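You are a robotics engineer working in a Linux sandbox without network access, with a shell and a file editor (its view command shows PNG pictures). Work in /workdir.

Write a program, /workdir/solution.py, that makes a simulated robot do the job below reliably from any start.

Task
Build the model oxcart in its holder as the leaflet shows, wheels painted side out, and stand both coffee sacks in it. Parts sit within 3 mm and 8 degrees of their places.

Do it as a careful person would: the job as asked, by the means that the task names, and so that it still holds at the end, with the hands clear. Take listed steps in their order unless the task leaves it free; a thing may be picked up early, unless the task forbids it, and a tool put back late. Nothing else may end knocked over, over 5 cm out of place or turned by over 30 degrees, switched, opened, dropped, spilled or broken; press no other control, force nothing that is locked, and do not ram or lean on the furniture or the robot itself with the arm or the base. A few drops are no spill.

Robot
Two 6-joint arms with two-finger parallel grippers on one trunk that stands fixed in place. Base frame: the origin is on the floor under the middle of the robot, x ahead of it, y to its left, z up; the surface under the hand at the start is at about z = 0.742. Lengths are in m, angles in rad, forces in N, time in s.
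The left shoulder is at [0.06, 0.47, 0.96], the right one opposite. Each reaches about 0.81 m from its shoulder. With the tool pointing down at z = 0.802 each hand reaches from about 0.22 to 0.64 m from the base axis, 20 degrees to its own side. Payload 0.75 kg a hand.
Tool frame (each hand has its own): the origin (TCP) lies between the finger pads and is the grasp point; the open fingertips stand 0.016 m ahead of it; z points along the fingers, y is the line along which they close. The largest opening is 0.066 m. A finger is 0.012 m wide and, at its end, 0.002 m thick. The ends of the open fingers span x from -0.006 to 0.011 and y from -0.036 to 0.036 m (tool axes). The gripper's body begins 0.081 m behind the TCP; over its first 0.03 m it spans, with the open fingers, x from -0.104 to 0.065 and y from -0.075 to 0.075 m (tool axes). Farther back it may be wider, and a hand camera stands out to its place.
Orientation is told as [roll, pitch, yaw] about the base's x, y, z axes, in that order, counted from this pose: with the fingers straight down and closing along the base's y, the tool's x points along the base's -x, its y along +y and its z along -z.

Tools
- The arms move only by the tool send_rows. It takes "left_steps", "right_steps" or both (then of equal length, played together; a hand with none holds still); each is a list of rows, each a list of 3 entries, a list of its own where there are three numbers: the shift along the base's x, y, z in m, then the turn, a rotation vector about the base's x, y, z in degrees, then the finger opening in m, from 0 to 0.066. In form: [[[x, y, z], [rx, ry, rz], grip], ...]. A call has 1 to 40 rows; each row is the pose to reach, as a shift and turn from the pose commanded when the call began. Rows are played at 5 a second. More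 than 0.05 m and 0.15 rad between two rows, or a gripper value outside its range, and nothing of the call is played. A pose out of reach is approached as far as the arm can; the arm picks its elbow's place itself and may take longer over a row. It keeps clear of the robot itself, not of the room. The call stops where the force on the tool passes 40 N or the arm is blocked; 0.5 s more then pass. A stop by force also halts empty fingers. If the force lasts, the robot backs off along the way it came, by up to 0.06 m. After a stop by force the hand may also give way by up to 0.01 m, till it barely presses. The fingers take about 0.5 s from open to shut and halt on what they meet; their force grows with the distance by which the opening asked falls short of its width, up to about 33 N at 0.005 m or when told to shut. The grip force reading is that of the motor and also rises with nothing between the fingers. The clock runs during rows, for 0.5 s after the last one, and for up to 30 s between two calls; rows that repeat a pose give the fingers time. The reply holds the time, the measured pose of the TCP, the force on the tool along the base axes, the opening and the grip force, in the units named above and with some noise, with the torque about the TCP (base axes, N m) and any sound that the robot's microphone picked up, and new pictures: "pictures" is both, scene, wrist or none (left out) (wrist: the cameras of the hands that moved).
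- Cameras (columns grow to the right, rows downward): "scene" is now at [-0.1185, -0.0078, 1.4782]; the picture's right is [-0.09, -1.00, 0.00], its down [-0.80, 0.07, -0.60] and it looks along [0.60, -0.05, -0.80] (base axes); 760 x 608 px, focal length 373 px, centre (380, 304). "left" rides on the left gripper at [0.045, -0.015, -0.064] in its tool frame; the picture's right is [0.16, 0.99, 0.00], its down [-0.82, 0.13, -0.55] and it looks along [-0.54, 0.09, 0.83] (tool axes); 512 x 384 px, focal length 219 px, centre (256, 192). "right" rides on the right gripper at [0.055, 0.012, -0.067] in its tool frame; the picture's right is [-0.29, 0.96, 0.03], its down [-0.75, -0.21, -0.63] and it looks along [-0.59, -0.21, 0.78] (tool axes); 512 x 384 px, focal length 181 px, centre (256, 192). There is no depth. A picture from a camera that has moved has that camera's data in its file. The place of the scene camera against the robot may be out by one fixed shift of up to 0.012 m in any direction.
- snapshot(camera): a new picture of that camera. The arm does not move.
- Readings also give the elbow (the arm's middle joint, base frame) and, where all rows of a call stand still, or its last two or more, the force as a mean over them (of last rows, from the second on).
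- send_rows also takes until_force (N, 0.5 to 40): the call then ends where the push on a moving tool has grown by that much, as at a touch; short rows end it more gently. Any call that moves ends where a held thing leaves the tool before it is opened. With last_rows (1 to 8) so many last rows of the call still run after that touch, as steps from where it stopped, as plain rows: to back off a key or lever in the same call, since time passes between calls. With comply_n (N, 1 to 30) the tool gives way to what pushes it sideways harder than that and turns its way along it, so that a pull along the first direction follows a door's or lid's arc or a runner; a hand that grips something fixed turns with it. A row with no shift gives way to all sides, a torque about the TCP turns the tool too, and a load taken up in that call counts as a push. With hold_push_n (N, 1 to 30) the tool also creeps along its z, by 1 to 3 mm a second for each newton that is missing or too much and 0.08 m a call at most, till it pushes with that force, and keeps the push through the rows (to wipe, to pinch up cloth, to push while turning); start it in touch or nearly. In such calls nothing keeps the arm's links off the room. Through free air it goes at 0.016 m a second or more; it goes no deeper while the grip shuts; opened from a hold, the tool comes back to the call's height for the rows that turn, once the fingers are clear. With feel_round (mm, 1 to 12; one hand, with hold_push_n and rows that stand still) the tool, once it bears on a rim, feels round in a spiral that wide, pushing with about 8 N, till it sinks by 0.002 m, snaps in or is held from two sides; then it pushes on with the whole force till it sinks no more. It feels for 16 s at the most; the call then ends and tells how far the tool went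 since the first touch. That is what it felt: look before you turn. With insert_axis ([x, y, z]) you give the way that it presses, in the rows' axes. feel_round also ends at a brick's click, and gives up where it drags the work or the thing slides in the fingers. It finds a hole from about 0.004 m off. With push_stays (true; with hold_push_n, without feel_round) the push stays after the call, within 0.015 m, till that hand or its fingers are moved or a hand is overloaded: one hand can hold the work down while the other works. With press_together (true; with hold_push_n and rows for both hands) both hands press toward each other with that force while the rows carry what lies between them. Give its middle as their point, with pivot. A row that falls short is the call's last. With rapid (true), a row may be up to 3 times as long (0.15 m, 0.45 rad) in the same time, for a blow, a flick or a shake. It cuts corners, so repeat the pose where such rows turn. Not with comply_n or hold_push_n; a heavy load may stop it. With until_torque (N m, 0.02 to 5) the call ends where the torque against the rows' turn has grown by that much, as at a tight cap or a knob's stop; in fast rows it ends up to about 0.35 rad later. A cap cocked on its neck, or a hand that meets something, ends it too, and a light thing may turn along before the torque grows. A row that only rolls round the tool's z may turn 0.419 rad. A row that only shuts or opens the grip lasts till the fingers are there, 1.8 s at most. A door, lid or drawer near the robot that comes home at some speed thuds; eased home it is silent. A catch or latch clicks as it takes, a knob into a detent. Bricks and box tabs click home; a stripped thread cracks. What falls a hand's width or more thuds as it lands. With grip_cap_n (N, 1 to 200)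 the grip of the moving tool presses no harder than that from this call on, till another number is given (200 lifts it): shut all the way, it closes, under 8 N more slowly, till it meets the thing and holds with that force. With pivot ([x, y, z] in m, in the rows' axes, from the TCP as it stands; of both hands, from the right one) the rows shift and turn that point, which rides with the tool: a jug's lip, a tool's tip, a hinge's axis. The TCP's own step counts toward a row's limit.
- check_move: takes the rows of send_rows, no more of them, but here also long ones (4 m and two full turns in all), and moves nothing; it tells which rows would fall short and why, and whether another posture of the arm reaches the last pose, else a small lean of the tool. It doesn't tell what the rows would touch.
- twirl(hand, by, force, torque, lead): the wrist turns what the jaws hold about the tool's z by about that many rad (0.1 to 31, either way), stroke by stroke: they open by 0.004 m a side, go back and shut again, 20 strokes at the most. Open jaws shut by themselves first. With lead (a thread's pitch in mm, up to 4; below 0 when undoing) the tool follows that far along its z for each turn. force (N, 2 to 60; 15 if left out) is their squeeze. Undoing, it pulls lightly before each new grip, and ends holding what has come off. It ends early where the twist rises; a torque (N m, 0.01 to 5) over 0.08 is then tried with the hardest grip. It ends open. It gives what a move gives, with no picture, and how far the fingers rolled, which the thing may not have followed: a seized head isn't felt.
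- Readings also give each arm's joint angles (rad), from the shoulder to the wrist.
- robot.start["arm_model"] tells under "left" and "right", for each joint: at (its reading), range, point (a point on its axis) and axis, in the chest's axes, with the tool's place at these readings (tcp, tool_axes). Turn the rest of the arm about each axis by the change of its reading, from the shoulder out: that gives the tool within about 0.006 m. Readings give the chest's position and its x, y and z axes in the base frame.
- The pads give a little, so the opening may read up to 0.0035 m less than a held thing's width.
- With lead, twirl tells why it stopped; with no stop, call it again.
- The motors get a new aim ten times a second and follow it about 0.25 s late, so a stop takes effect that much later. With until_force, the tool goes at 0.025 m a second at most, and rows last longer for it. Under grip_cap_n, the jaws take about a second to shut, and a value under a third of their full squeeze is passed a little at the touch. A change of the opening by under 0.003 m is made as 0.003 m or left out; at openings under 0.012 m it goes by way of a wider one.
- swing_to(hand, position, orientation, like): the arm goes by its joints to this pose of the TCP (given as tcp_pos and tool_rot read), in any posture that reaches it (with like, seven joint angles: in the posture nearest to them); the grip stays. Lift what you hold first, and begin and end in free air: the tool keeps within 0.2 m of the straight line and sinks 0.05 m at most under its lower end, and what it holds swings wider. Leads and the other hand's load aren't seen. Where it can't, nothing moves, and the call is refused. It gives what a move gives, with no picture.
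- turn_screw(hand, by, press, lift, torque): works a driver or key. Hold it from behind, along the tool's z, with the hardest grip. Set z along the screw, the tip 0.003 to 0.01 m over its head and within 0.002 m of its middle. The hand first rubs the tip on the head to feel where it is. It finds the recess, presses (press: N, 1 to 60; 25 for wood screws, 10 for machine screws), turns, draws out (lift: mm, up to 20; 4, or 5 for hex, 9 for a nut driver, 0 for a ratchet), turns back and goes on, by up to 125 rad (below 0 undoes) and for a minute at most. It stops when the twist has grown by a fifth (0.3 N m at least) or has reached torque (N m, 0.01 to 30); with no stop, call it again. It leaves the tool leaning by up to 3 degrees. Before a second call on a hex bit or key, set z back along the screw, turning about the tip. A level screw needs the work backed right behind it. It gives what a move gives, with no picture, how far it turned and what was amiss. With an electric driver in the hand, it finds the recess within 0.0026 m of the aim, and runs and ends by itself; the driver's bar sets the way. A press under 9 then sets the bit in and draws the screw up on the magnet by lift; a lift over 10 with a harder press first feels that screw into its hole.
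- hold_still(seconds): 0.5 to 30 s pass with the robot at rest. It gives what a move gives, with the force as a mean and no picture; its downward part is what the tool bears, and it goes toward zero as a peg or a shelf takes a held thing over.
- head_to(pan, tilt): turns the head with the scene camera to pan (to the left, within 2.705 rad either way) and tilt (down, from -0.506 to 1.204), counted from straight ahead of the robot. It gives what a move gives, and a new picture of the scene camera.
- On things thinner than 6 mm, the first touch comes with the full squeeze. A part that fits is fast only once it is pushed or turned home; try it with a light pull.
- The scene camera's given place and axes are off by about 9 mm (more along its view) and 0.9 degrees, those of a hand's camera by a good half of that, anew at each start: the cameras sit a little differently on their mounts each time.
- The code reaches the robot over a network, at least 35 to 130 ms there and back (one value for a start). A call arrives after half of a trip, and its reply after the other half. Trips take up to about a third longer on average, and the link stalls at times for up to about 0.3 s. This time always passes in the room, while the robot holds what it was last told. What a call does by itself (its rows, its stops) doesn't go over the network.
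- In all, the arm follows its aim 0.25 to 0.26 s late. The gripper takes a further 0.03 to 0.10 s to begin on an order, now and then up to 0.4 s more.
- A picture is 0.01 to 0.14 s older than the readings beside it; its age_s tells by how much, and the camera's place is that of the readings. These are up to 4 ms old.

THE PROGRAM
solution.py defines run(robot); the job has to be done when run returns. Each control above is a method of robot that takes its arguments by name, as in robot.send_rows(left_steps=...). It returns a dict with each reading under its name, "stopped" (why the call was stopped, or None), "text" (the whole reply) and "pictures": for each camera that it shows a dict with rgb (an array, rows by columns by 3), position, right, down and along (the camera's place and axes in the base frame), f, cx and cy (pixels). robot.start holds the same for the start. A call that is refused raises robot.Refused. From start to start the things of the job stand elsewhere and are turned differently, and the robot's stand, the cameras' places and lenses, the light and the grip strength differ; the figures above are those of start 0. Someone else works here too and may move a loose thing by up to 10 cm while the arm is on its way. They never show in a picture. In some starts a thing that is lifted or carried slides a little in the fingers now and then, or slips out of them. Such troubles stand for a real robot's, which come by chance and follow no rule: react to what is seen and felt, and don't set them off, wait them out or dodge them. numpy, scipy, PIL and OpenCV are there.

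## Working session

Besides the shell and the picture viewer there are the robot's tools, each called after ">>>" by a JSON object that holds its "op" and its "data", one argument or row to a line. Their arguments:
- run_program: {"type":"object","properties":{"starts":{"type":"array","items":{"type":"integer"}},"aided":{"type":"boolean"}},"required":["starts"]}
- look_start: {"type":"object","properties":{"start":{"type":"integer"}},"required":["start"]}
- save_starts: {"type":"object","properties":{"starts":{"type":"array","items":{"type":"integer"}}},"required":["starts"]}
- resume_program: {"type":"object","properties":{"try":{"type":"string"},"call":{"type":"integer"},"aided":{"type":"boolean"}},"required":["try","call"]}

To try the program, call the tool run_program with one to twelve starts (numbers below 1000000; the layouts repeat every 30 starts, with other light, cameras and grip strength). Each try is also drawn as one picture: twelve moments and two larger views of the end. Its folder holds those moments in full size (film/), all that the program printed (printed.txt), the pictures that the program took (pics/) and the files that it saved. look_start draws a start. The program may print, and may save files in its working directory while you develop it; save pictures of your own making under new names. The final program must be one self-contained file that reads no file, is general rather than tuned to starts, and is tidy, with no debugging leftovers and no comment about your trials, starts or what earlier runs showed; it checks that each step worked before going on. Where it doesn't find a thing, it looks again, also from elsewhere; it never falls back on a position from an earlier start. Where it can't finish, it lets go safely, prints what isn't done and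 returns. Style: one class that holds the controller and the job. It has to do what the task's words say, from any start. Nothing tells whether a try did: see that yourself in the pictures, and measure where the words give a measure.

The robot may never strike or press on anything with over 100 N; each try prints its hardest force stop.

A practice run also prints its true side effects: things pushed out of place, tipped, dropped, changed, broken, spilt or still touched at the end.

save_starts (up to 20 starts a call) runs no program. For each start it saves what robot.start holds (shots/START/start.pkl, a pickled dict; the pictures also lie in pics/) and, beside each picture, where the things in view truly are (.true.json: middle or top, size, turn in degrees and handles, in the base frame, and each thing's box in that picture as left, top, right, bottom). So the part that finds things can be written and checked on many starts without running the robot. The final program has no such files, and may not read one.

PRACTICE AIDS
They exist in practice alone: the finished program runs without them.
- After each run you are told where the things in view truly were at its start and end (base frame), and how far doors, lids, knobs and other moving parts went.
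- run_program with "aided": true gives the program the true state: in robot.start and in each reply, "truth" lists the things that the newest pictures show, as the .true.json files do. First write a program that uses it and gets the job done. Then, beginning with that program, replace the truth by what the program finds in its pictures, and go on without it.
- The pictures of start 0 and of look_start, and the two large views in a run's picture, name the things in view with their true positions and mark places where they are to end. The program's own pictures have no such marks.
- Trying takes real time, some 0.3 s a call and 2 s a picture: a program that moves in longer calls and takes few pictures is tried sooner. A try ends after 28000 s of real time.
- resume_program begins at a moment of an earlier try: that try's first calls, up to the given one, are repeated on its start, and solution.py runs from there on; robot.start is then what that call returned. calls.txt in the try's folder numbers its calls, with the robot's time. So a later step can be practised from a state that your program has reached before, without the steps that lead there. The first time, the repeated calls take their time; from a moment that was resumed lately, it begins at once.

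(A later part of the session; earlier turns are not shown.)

View /workdir/tmp/m.png

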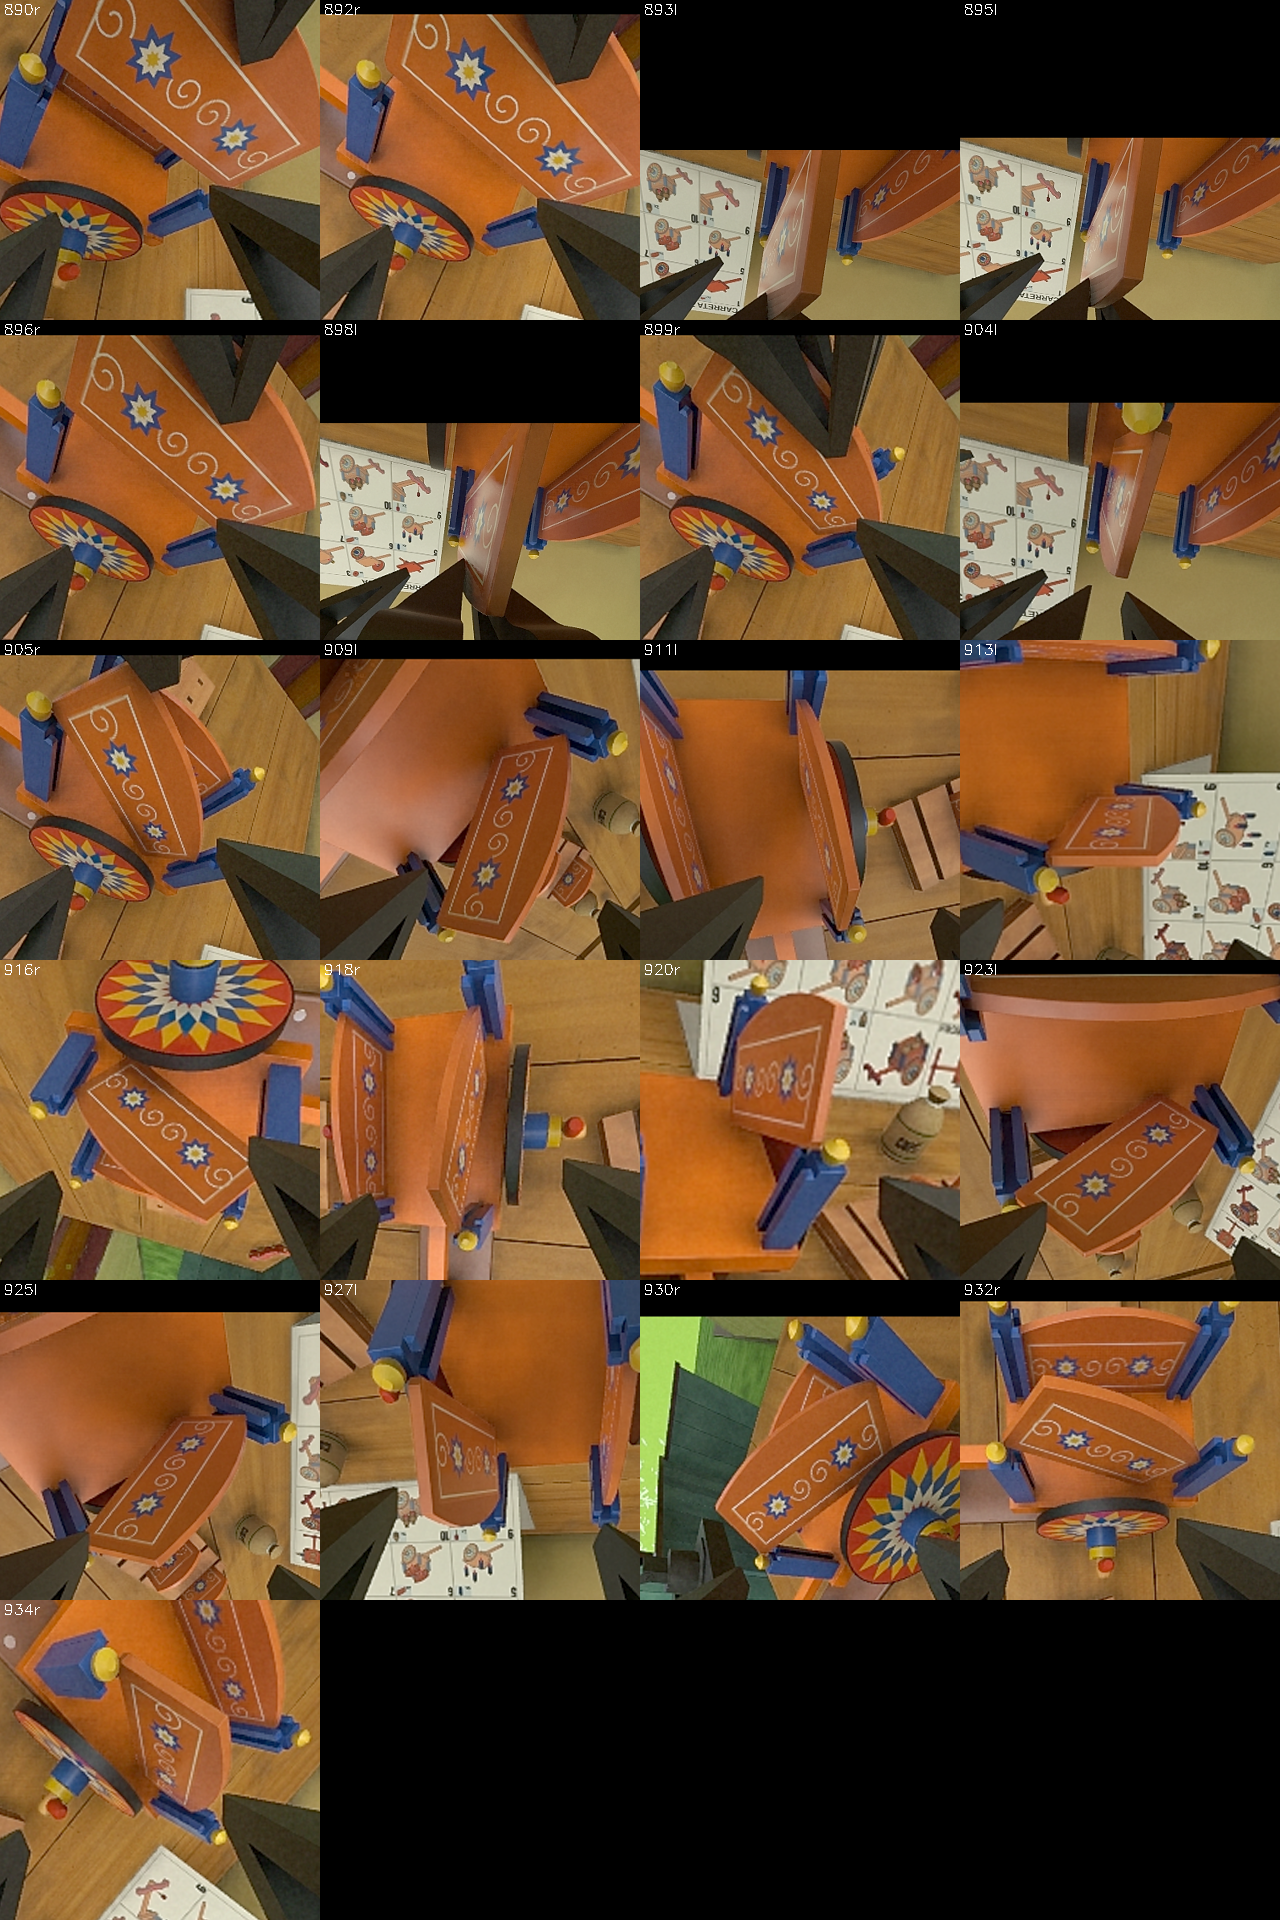

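```bash
cd /workdir && wc -l src/* && cat src/65_find.py
```

```text
    99 src/10_geom.py
   125 src/20_solids.py
    88 src/25_models.py
   251 src/30_vision.py
    66 src/40_kin.py
    95 src/45_job.py
   270 src/50_class.py
   296 src/60_see.py
   182 src/65_find.py
   418 src/70_plan.py
   388 src/75_act.py
   175 src/80_work.py
     3 src/90_run.py
  2456 total
    # ------------------------------------------------------------ finding things

    def chart(self, views, centre=(0, 0, 0), radius=2.0, ceiling=0.03):
        """The spots close below a ceiling on which things may lie, and how sharply each view shows them."""
        cells = np.array(list(itertools.product(range(48, 280), range(-215, 215))))
        cells = cells[norm(cells * 0.003 - centre[:2]) < radius]
        spots = np.c_[cells * 0.003, np.full(len(cells), self.table)]
        scenery = self.scenery()
        if scenery:
            fall = free_way(scenery, spots + ceiling * UP, spots)
            kept = (fall > 0) & (fall * ceiling < 0.031)
            cells, spots = cells[kept], (spots + np.outer(1 - fall, ceiling * UP))[kept]
        sharp = np.zeros((len(views), len(spots)), np.float32)
        for view, row in zip(views, sharp):
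            seen = apply(inverse(view.eye), spots + 0.007 * UP)
            shown = np.flatnonzero((seen[:, 2] > 0.05) & in_frame(view, project(view, seen), 8))
            shown = shown[free_way(scenery + view.robot, view.eye[:3, 3], spots[shown] + 0.007 * UP) == 1]
            row[shown] = view.f * MM / norm(seen[shown])
        return Record(views=views, cells=cells, spots=spots, sharp=sharp)

    def resting(self, shape, rotation, spot):
        """The pose of a shape that lies with its core over a spot."""
        offset = -rotation @ shape.core
        offset[2] = -(shape.corners @ rotation[2]).min()
        return pose(rotation, spot + offset * self.mm)

    def is_vacant(self, shape, frame):
        inner = scaled(frame, self.tuning[SCALE]) @ shift(shape.core) * [0.7, 0.7, 0.7, 1] @ shift(-shape.core)
        return clearance([(shape, inner)], self.scenery(), 0) > -1

    def search(self, chart, shape, rotations, count=8):
        """The poses on the chart at which the shape matches the views best."""
        stride = 1 if shape.radius < 25 else 2
        keep = (chart.cells % stride == 0).all(axis=1)
        spots, weight = chart.spots[keep], np.minimum(chart.sharp[:, keep], 1)
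        weight *= (-chart.sharp[:, keep]).argsort(axis=0).argsort(axis=0) < 6
        if shape.solids[0][1] in ("red", "yellow"):
            height = apply(self.resting(shape, rotations[0], np.zeros(3)), shape.core * self.mm)
            tint = np.zeros(len(spots))
            for view, row in zip(chart.views, weight):
                pixels = (project(view, apply(inverse(view.eye), spots[row > 0] + height)) / 2).astype(int)
                paints = paint_map(view, 2, PAINTS.index(shape.solids[0][1]))
                tint[row > 0] += row[row > 0] * paints[tuple(np.clip(pixels[:, ::-1], 0, np.array(paints.shape) - 1).T)]
            weight *= tint > 38 * weight.sum(axis=0)
        spots, weight = spots[weight.any(axis=0)], weight[:, weight.any(axis=0)]
        ratings = np.zeros((len(rotations), len(spots)))
        tiles = spots[:, :2] // (0.1 if len(chart.views) > 1 else 0.2) @ [1, 100]
        for tile in np.unique(tiles):
            index = np.flatnonzero(tiles == tile)
            middle = spots[index].mean(axis=0)
            for rotation, rating in zip(rotations, ratings):
                matrix = scaled(self.resting(shape, rotation, middle), self.tuning[SCALE])
                sums = np.zeros((2, len(index)))
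                for view, row in zip(chart.views, weight[:, index]):
                    if row.any():
                        step = int(np.clip(round(2.2 * stride * view.f * MM / norm(view.eye[:3, 3] - middle)), 1, 5))
                        offsets = (spots[index[row > 0]] - middle) @ view.eye[:3, :3]
                        rated = slide_over(view, shape, inverse(view.eye) @ matrix, offsets, step)
                        sums[:, row > 0] += row[row > 0] * rated
                rating[index] = sums[0] / (sums[1] + 0.3)
        found = []
        while len(found) < count and ratings.size and ratings.max() > 0.03:
            which, spot = np.unravel_index(ratings.argmax(), ratings.shape)
            frame = self.resting(shape, rotations[which], spots[spot])
            vacant = self.is_vacant(shape, frame)
            if vacant:
                found.append(frame)
                self.rated = getattr(self, 'rated', []) + [ratings.max()]  # DEV
            ratings[:, norm(spots - spots[spot]) < (np.clip(0.6 * shape.radius, 12, 30) if vacant else 7) * MM] = 0
        return found

    def best_views(self, views, body):
        return sorted(views, key=lambda view: self.showing(view, body))[-8:]

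    def examine(self, body, views, doubt):
        """The best fit of a body near its pose to the views that show it best."""
        views, first, core, results = self.best_views(views, body), body.pose, shift(body.shape.core * self.mm), []
        for rotation in [UPRIGHT] + MISTAKES.get(body.kind, []):
            body.pose = first @ core @ pose(rotation) @ inverse(core)
            results += self.fit(views, [(body, doubt)])
        body.pose = first
        return max(results, key=lambda result: result.score + result.backing + 0.12 * (result is results[0]))

    @staticmethod
    def turn_post(post, result):
        """Turns the post's pose by quarter turns till its grooves lie where all views so far show them."""
        post.signs = post.signs + sum(groove_signs(sight) for sight in result.own)
        striped = (post.signs[0] - 0.15 * post.signs[1]) / (post.signs[1] + 0.3)
        quarters = np.argmax(striped + np.roll(striped, -1))
        post.pose, post.signs = post.pose @ pose(rz(quarters * QUARTER)), np.roll(post.signs, -quarters, axis=1)
        return quarters

    def locate(self, bodies, charts, views, lies):
        """Looks for bodies of one kind on the charts; a doubtful find only tells where to look next."""
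        body = bodies[0]
        shape = ROUGH.get(body.kind, body.shape)
        if body.kind in SEATS:
            shape = make_shape(shape.solids + [(points + part.seat, paint) for part in self.carried(body)
                                               for points, paint in ROUGH.get(part.kind, part.shape).solids])
        rotations = [rz(angle * DEG) @ rotation for rotation, period in lies
                     for angle in np.arange(0, period, min(22.5, 500 / shape.radius))]
        results = []
        self.rated = []  # DEV
        for frame in (frame for chart in charts for frame in self.search(chart, shape, rotations, 3 + 2 * len(bodies))):
            trial = Record(**{**vars(body), "pose": frame, "shape": shape if body.kind in SEATS else body.shape})
            results.append(self.examine(trial, views, (3, 3, 1, 0.3, 0.3, 250 / shape.radius)))
        self.tried = results  # DEV
        for result in results:
            result.doubt = 1.5 / np.sqrt(result.count + 1)
            result.sure = result.score > 0.55 + result.doubt
        missing = list(bodies)
        for result in sorted(results, key=lambda result: result.doubt - result.backing - result.sure):
            if missing and result.score > 0.45 and self.is_vacant(body.shape, result.frame):
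                found = missing.pop(0)
                found.pose, found.known = result.frame, result.sure

    def find_stock(self, stand, views):
        """Finds the parts that a stand holds."""
        parts = self.carried(stand) if stand.known else []
        for part in parts:
            part.pose, part.known, part.signs = stand.pose @ shift(np.array(part.seat) * self.mm), True, 0
        for part in parts:
            for _ in range(2):
                result = self.examine(part, views, (1, 1, 0.5, 1, 1, 3))
                if result.score < 0.75:
                    result = max(result, self.examine(part, views, (6, 6, 0.5, 3, 3, 2)), key=lambda fit: fit.backing)
                part.pose = result.frame
                if part.kind != "post" or not self.turn_post(part, result):
                    break
            part.score = result.score  # DEV
            if result.score < SHOWS:
                part.stocked, part.known = None, False

    def seek(self, body):
        """Looks for a body: where it was, round about, then all over the table and closely at what is most like it."""
        for arm in self.arms.values():
            if body.kind == "collar" and self.wears_ring(arm):
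                return self.pull_off(body, arm)
        sought = body.stocked or body
        for other in [sought] + self.carried(sought):
            other.known = False
        for far in (False, True, False):
            far = far or sought.pose is None
            centre, radius = (np.zeros(3), 2.0) if far else (self.middle(sought), 0.16)
            views = list(self.tour(1.0)) if far else self.views_of(centre, 0.2, [sought])
            if not far and sought.kind not in SEATS:
                result = self.examine(sought, views, LET_GO)
                if result.score > 0.7:
                    sought.pose = result.frame
                    sought.known = self.look(sought, views, LET_GO)
            if not sought.known:
                sought.entered, sought.signs = None, 0
                charts = [self.chart(views, centre, radius, ceiling) for ceiling in (0.03, 0.1)]
                self.locate([sought], charts, views, LIES[sought.kind])
            if sought.known:
                self.find_stock(sought, views)
                break
        if not body.known:
            body.stocked = body.stand if sought is body else body.stocked
            raise Trouble(f"the {body.kind} is lost")

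    def take_stock(self, views):
        """Finds the stands with their parts, then the loose parts."""
        for kind, seats in SEATS.items():
            stand = self.add_body(kind)
            for name, seat in seats:
                part = self.add_body(name)
                part.stand, part.stocked, part.seat = stand, stand, seat
            self.locate([stand], [self.chart(views[:1])], views, LIES[kind])
            area, stand.known = (self.middle(stand), 0.07) if stand.known else (), False
            self.locate([stand], [self.chart(views, *area)], views, LIES[kind])
            self.find_stock(stand, views)
        for group in ({"wheel": 2, "yoke": 1, "sack": 2}, {"collar": 2, "pin": 3}):
            chart = self.chart(views)
            for kind, count in group.items():
                self.locate([self.add_body(kind) for _ in range(count)], [chart], views, LIES[kind][:1])
        self.outline_table()

    def outline_table(self):
        """Notes the part of the table that is sure to be there: that between the things on it."""
        feet = np.vstack([apply(matrix, shape.corners) for shape, matrix in self.scenery()])
        self.tabletop = ConvexHull(feet[feet[:, 2] < self.table + 0.01, :2]).equations
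```

```bash
cd /workdir && cat src/75_act.py
```

```text
    # ------------------------------------------------------------ handling parts

    @staticmethod
    def matched(kind, frame, reference):
        """The pose that looks like frame and is turned most like the reference."""
        between = frame[:3, :3].T @ reference[:3, :3]
        angle = np.arctan2(between[1, 0] - between[0, 1], between[0, 0] + between[1, 1])
        return frame @ pose(rz(angle if SYMMETRY[kind] > 4 else angle - wrap(angle, 2 * np.pi / SYMMETRY[kind])))

    def offset(self, body, target):
        """How far in mm the body's leading end is before its place and beside its way, and its turn in degrees."""
        frame = self.where(body)
        wanted = self.matched(body.kind, self.goal_frame(target), frame)
        tip = target.tip * self.mm
        miss = (apply(frame, tip) - apply(wanted, tip)) @ self.cart.pose[:3, :3] / self.mm
        return miss @ target.way, norm(np.cross(miss, target.way)), norm(twist_between(wanted, frame)[3:]) / DEG

    def detach(self, arm):
        body = arm.held
        body.pose, body.holder, arm.held = self.where(body), None, None

    def withdraw(self, arm, shifts):
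        tool = self.tool(arm)
        self.glide(arm, *(shift(way) @ tool for way in shifts), pace=0.008, free=False)

    def grasp(self, body, step):
        """Shuts the fingers on the body, looking at it on the way in."""
        arm, giver, first, views = step.arm, body.holder, body.pose, []
        grip = inverse(step.frame) @ step.tool
        doubt = HELD if giver else IN_BLOCK if body.stocked and body.kind == "post" else LYING

        def wanted(share):
            return shift(share * step.empty[0]) @ self.matched(body.kind, self.where(body), step.frame) @ grip

        if not giver:
            self.make_way(arm)
        self.set_grip(arm, step.opening)
        if arm.gap < step.opening / 2:
            raise Trouble("the fingers don't open")
        self.travel(arm, joints_for(arm.side, shift(step.empty[0]) @ step.tool))
        for share in (0.45, 0, 0):
            views += [self.snap(side) for side in (SIDES if giver else [arm.side])]
            if body.stocked:
                body.pose = first
            if not self.look(body, views, doubt):
                body.known = bool(giver)
                raise Trouble(f"the {body.kind} isn't where it was")
            if body.kind == "pin" and len(views) == 2 and not (giver or body.entered):
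                frame = self.examine(body, views, LYING).frame
                if frame[:, 2] @ body.pose[:, 2] < 0:
                    body.pose = frame
                    raise Trouble("the pin lies the other way round")
            if body.stocked:
                body.pose = pose(rz(bearing(body.pose[:, 0])), apply(body.pose, 0.015 * Z)) @ shift(-0.015 * Z)
            if norm((self.tool(arm) - wanted(share)) @ [*FINGER_TIPS, 1]) > 1.3 * MM:
                self.reach(arm, wanted(share), 1.2 + 4 * share)
        arm.width = step.width
        self.set_grip(arm, 0)
        least = 0.008 if body.kind == "yoke" else max(step.width - 0.007, 0.0006)
        if not least < arm.gap < step.width + 0.004:
            self.set_grip(arm, step.opening)
            self.withdraw(arm, step.empty)
            raise Trouble(f"the fingers missed the {body.kind}")
        arm.width = min(step.width, arm.gap + 0.002)
        planned = inverse(wanted(0)) @ self.where(body)
        slip = twist_between(planned, inverse(self.tool(arm)) @ self.where(body)) * [1, 0, 1, 0, 1, 0]
        body.pose, body.holder, body.stocked, arm.held = nudged(planned, slip), arm, None, body

    def pick(self, body, step):
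        """Takes the body from where it lies or from the other hand."""
        arm, giver, stand = step.arm, body.holder, body.stocked
        self.grasp(body, step)
        if giver:
            giver.held = None
            self.set_grip(giver, giver.width + 0.01)
            self.withdraw(giver, [-0.04 * self.tool(giver)[:3, 2]])
        elif stand:
            self.draw_out(body, stand, step)
        else:
            self.withdraw(arm, step.loaded)
            body.entered = body.home = None
        self.find_in_hand(body, [self.snap(side) for side in (SIDES if giver else [arm.side])])

    def has_risen(self, stand, arm, motion):
        """Whether the stand has made the arm's motion, too; in doubt the other hand looks as well."""
        resting, views, watcher = stand.pose, [self.snap(arm.side), self.snap("scene")], self.arms[OTHER[arm.side]]
        for closely in (False, True):
            if closely:
                with contextlib.suppress(Trouble):
                    self.peer(watcher, self.middle(stand), 20, 60, 0.25, margin=40, subjects=[stand])
                    views.append(self.snap(watcher.side))
            scores = []
            for stand.pose in (motion @ resting, resting):
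                scores.append(self.fit(views, [(stand, LET_GO)])[0].score)
            self.tried = scores  # DEV
            if abs(scores[0] - scores[1]) > 0.1:
                break
        return scores[0] > scores[1]

    def draw_out(self, body, stand, step):
        """Lifts a body from its stand; if that comes along, it is set down again and the body is worked loose."""
        arm, foot = step.arm, shift(self.where(body)[:3, 3])
        start = self.tool(arm)
        for sway in (3, 5, 0):
            self.glide(arm, shift(step.loaded[0]) @ start, pace=0.005, free=False)
            if not self.has_risen(stand, arm, self.tool(arm) @ inverse(start)):
                return
            tilts = [pose(turn(rz(k * QUARTER) @ X * sway * DEG), 0.0008 * k * UP) for k in range(20 * bool(sway))]
            self.glide(arm, start, *(foot @ tilt @ inverse(foot) @ start for tilt in tilts), pace=0.003, free=False)
        self.let_go(step)
        body.stocked, body.known = stand, False
        raise Trouble(f"the {body.kind} sticks in the {stand.kind}")

    def find_in_hand(self, body, views, guides=()):
        """Finds how the body sits in the fingers, which may have squared it up or let it pivot."""
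        first, results = body.pose, []
        swings = [np.zeros(3)] + [share * np.arccos(abs(axis[1])) * unit(np.cross(axis * axis[1], Y))
                                  for axis in first[:3, :3].T if 0.4 < abs(axis[1]) < 0.99 for share in (0.5, 1)]

        def merit(result):
            misfit = sum(abs(clearance([finger], [self.solid(body, result.frame)], 6))
                         for finger in fingers_at(np.eye(4), body.holder.gap + 0.001))
            result.misfit = misfit  # DEV
            return (result.backing - 1.5 / np.sqrt(result.count + 1) - 0.03 * max(misfit - 1.5, 0)
                    - 0.15 * abs(twist_between(first, result.frame)[4]))

        for pivots in ((0,), (-15, 15, -30, 30, -50, 50, -70, 70)):
            for pivot, swing in itertools.product(pivots, swings):
                body.pose = pose(ry(pivot * DEG) @ turn(swing), FINGER_TIPS) @ shift(-FINGER_TIPS) @ first
                results += self.fit(views, [(body, JUST_TAKEN)])
            best = max(results, key=merit)
            if best.score > 0.8:
                break
        self.tried = results  # DEV
        body.pose = best.frame if best.score > 0.5 else first
        return self.look(body, views, HELD, guides)

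    def study(self, body, point, scatter, avoid=(), beside=(), guides=()):
        """Finds how the body sits in the fingers with two more views by the other hand, which stays at the last."""
        watcher, views = self.arms[OTHER[body.holder.side]], []
        for turned in (-20, 45):
            self.peer(watcher, point, self.rng.normal(turned, scatter), 55, 0.14, avoid=avoid, margin=15,
                      subjects=[body, *beside, *guides])
            views.append(self.snap(watcher.side))
        if not self.find_in_hand(body, views + [self.snap(body.holder.side)], guides):
            raise Trouble(f"the {body.kind} doesn't show in the hand")

    def drag(self, body, step):
        """Draws a body over the table with the shut fingertips."""
        arm, views = step.arm, []
        self.make_way(arm)
        for turned in (-30, 30):
            self.peer(arm, self.middle(body), turned, 35, 0.18, subjects=[body, self.cart])
            views.append(self.snap(arm.side))
        if not self.look(body, views, LYING):
            body.known = False
            raise Trouble(f"the {body.kind} isn't where it was")
        arm.width = 0.0
        self.set_grip(arm, 0)
        self.travel(arm, joints_for(arm.side, shift(step.empty[-1]) @ step.tool))
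        self.look(body, views + [self.snap(arm.side)], LYING)
        tool = shift((body.pose - step.frame)[:3, 3]) @ step.tool
        self.reach(arm, shift(step.empty[0]) @ tool)
        self.glide(arm, tool, shift(step.stroke) @ tool, pace=0.003, free=False)
        for other in self.bodies:
            if other is body or other.stocked is body:
                other.pose = shift(step.stroke) @ other.pose
        self.withdraw(arm, step.empty)
        self.seek(body)

    def sweep(self, yoke, step):
        """Draws the held yoke's end over the table, and with it the bodies in its way."""
        arm, back = step.arm, unit(step.loaded[0])
        start = (step.target.depth * self.mm + 0.016) * back
        self.make_way(arm)
        self.travel(arm, joints_for(arm.side, shift(start + 0.025 * UP) @ step.tool, strict=False))
        if not self.look(yoke, [self.snap(arm.side)], HELD):
            raise Trouble("the yoke doesn't show in the hand")
        tool = self.matched(yoke.kind, step.frame, self.where(yoke)) @ inverse(yoke.pose)
        self.reach(arm, shift(start + 0.012 * UP) @ tool)
        self.glide(arm, shift(start) @ tool, tool, pace=0.003, free=False)
        self.withdraw(arm, [0.008 * back, 0.008 * back + 0.03 * UP])
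        for body in step.target.swept:
            body.pose = shift(-step.target.depth * self.mm * back) @ body.pose

    def present(self, body, step):
        """Holds the body out for the other hand, which looks it over."""
        self.make_way(body.holder)
        self.travel(body.holder, joints_for(body.holder.side, step.frame @ inverse(body.pose), strict=False))
        self.study(body, self.middle(body), 8)

    def hand_over(self, body, step):
        """Passes the body to the other hand, unless it turns out to sit otherwise than the plan assumed."""
        assumed = body.pose
        self.present(body, step)
        if (norm((inverse(assumed) - inverse(body.pose)) @ [*FINGER_TIPS, 1]) < 0.004
                and norm(twist_between(assumed, body.pose)[3:]) < 6 * DEG):
            self.pick(body, step)

    def wears_ring(self, arm):
        """Whether something sits round the shut, empty fingers, so that they don't open."""
        if not arm.held and arm.gap < 0.007:
            self.set_grip(arm, 0.014)
        return not arm.held and arm.gap < 0.007

    def pull_off(self, collar, wearer):
        """The other hand holds a collar that has stuck on the fingertips, and these twist themselves out of it."""
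        wearer.held, wearer.width = collar, 0.0
        collar.pose, collar.holder, collar.known = shift(FINGER_ENDS - 0.003 * Z), wearer, True
        self.set_grip(wearer, 0)
        grips = self.grips(collar)
        step = min((self.meeting(collar, grips, SIDES.index(wearer.side), -1, 0, grip)
                    for grip in np.argsort(grips.costs[:-1])[:6]), key=lambda meeting: meeting.cost)
        if np.isfinite(step.cost):
            self.present(collar, step)
            self.grasp(collar, step)
            wearer.held, start = None, self.tool(wearer) @ shift(FINGER_ENDS)
            swings = [pose(turn(12 * DEG * (rz(k * QUARTER) @ X + (-1) ** k * Z)), -0.004 * k * Z) for k in range(16)]
            tools = start @ np.array(swings) @ shift(-FINGER_ENDS)
            with contextlib.suppress(Trouble):
                self.glide(wearer, *tools[np.isfinite(strain(joints_for(wearer.side, tools)))], free=False)
            if not self.wears_ring(wearer):
                return self.find_in_hand(collar, [self.snap(side) for side in SIDES])
            self.relax(wearer)
            self.let_go(step)
            collar.known = False
        raise Trouble("the collar sticks on the fingers")

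    def let_go(self, step):
        self.relax(step.arm)
        self.detach(step.arm)
        self.set_grip(step.arm, step.opening)
        self.withdraw(step.arm, step.empty)

    def lay_down(self, body, step):
        arm = step.arm
        self.make_way(arm)
        self.travel(arm, joints_for(arm.side, shift(step.loaded[-1]) @ step.tool))
        if not self.look(body, [self.snap(arm.side)], HELD) and arm.gap < 0.001:
            raise Trouble(f"the {body.kind} has slipped out")
        tool = self.matched(body.kind, step.frame, self.where(body)) @ inverse(body.pose)
        self.glide(arm, *(shift(way) @ tool for way in [*step.loaded[-2::-1], 0.007 * UP]))
        self.glide(arm, shift(-0.003 * UP) @ tool, pace=0.003, free=False)
        self.let_go(step)

    def guided(self, target, guides):
        """The shift and turn of the way into a place that follow from how its guides stand."""
        mouth = self.goal_frame(target, target.depth)
        nominal, actual = [mouth[:3, 3]], [mouth[:3, 3]]
        if guides:
            frames = [self.matched(guide.kind, self.goal_frame(guide.home), guide.pose) for guide in guides]
            tops = [guide.shape.solids[0][0][:, 2].max() * self.mm * Z for guide in guides]
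            nominal = [apply(frame, top) for frame, top in zip(frames, tops)]
            actual = [apply(guide.pose, top) for guide, top in zip(guides, tops)]
        return np.r_[np.mean(actual, axis=0) - np.mean(nominal, axis=0),
                     0, 0, wrap(bearing(actual[-1] - actual[0]) - bearing(nominal[-1] - nominal[0]))]

    def sag(self, target, views):
        """How far in mm the wheel shows the axle to have rocked down under a push from above."""
        wheels = [self.part_at(LEAFLET[number]) for number in target.locks
                  if target.way[2] and LEAFLET[number].kind == "wheel"]
        return sum(apply(wheel.pose - self.fit(views, [(wheel, LET_GO)])[0].frame, 0.04 * Z)[2]
                   for wheel in wheels) / MM

    def thread(self, body, step, hover):
        """Brings the held body from a height into its place, leg by leg, while the other hand's camera watches."""
        arm, target = step.arm, step.target
        guides = [self.part_at(LEAFLET[number]) for number in target.guides]

        def wanted(height, dither=np.zeros(3)):
            frame = self.matched(body.kind, self.goal_frame(target, height), step.tool @ body.pose)
            frame = frame @ pose(rz(dither[2] / (3 * body.shape.half[0])), dither * [MM, MM, 0])
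            share = np.clip(2.4 * height / target.depth - 1.2, 0, 1)
            return nudged(frame, self.guided(target, guides) * share) @ inverse(body.pose)

        def check():
            views = [self.snap(side) for side in SIDES]
            if not self.look(body, views, HELD, guides):
                raise Trouble(f"the {body.kind} doesn't show in the hand")
            return self.sag(target, views)

        def progress(height):
            rocked = check() - level if self.offset(body, target)[0] < height + 4 else 0
            before, beside, _ = self.offset(body, target)
            return before + 2 * max(rocked - 1, 0), beside

        def advance():
            before, stalls = self.offset(body, target)[0], 0
            while before > step.drop + (2.2 if target.way[2] else 0.3) and stalls < 1 + (before < throat):
                leg = 6.5 + 3 * stalls + 0.15 * (target.depth - before)
                self.glide(arm, wanted(max(before - leg, step.drop - 1.5 - 3 * stalls)), pace=0.004, free=False)
                earlier, (before, beside, _) = before, self.offset(body, target)
                stalls += (earlier - before < 2) + 2 * (beside > 4.5)

        mouth = apply(self.goal_frame(target, min(target.depth + 1, hover)), target.tip * self.mm)
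        avoid = [solid for way in (0, step.loaded[-1], step.empty[-1])
                 for solid in arm_solids(arm.side, joints_for(arm.side, shift(way) @ step.tool), step.opening)]
        throat = target.depth - max(6, target.depth / 4.5)
        misses = jams = level = 0
        for attempt in range(12):
            if attempt % 4 == 0:
                self.study(body, mouth, 3 * attempt, avoid + [self.solid(body)], [self.cart], guides)
            if min(np.add(self.hand_room(arm.side, wanted(step.drop), arm.gap, self.scenery()), (3, 0))) < 0:
                raise Trouble(f"the {body.kind} has turned in the fingers")
            outside, entry = hover > target.depth, max(min(target.depth - 6, hover - 9), step.drop)
            self.glide(arm, wanted(hover), free=outside)
            sag = check()
            level = sag if outside or not attempt else level
            dither = self.rng.normal(size=3) * np.clip(0.25 * (misses - 1), 0, 1.1) * outside
            self.glide(arm, wanted(hover - 3, dither), wanted(entry, dither), pace=0.003, free=False)
            left, aside = progress(target.depth - 6)
            if left < target.depth - 2.5 and aside < max(target.leeway, 2.5):
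                advance()
                left, aside = progress(step.drop)
                if left < step.drop + 3.5 and aside < target.leeway + 0.1 * attempt:
                    return
            hover, jams = left + 5, jams + (step.drop + 3.5 < left < target.catch)
            if jams == 2:
                break
            if left > throat + 1:
                hover, misses = target.depth + 6, misses + 1
                self.glide(arm, wanted(target.depth + 3), shift(step.loaded[-1]) @ wanted(step.drop), free=False)
        raise Trouble(f"the {body.kind} doesn't go in")

    def seat(self, body, step, hover):
        """Threads the held body and lets it go; one that is well in is let go even if it hasn't come home."""
        try:
            self.thread(body, step, hover)
        except Trouble:
            before, beside, _ = self.offset(body, step.target)
            if before > step.target.catch or beside > 7:
                raise
            self.withdraw(step.arm, [0.001 * unit(step.loaded[0])])
        body.entered = step.target
        self.let_go(step)
        if not self.inspect(body, [self.snap(side) for side in SIDES]):
            raise Trouble(f"the {body.kind} isn't in its place")

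    def fit_in(self, body, step):
        self.make_way(step.arm)
        self.travel(step.arm, joints_for(step.arm.side, shift(step.loaded[-1]) @ step.tool))
        body.pressed = False
        self.seat(body, step, step.target.depth + 6)

    def press_home(self, body, step):
        """Grips a body that stands short of its place and pushes it on."""
        body.pressed = True
        self.grasp(body, step)
        self.seat(body, step, self.offset(body, step.target)[0] + 2)

    def inspect(self, body, views):
        """Checks that the body has come home in the place that it has entered; in doubt, again from all round."""
        target, body.home = body.entered, None
        heights = np.linspace(0, self.offset(body, target)[0], 1 + int(max(self.offset(body, target)[0], 0) / 4))
        for limit in (2.0, 2.6):
            body.pose = self.matched(body.kind, self.goal_frame(target), body.pose)
            views = views or self.views_of(self.middle(body), 0.15, [body, self.cart])
            views, results = self.best_views(views, body), []
            for height in heights:
                body.pose = self.matched(body.kind, self.goal_frame(target, height), body.pose)
                results += self.fit(views, [(body, LET_GO)])
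            body.pose = max(results, key=lambda result: result.backing + 0.05 * (result is results[0])).frame
            seen = self.look(body, views, LET_GO)
            before, beside, turned = self.offset(body, target)
            miss = np.hypot(before, beside * min(2 / target.leeway, 1))
            if seen and max(miss, turned / (4.5 if body.kind == "pin" else 2.8)) < limit:
                body.home = target
                return True
            views = None
        body.known = seen
        return False

    def put_away(self, body):
        """Sets a held body down on a free spot as it happens to sit in the fingers."""
        arm, obstacles = body.holder, self.scenery()
        for spot, lean, heading in itertools.product(self.free_spots(body)[0], (0, 30), range(0, 360, 45)):
            tool = pose(aim(heading * DEG, lean * DEG), spot)
            lowest = min(apply(matrix, shape.corners)[:, 2].min()
                         for shape, matrix in fingers_at(tool, arm.gap + 0.01) + [self.solid(body, tool @ body.pose)])
            tool[2, 3] = self.table - lowest
            if self.way_out(arm.side, tool, arm.gap + 0.01, obstacles, [[0.05 * UP]], 0)[0]:
                self.make_way(arm)
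                self.travel(arm, joints_for(arm.side, shift(0.05 * UP) @ tool))
                self.glide(arm, tool, pace=0.004, free=False)
                body.known = False
                return self.let_go(Record(arm=arm, opening=arm.gap + 0.01, empty=[0.05 * UP]))
        raise Trouble(f"nowhere to put the {body.kind}")
```

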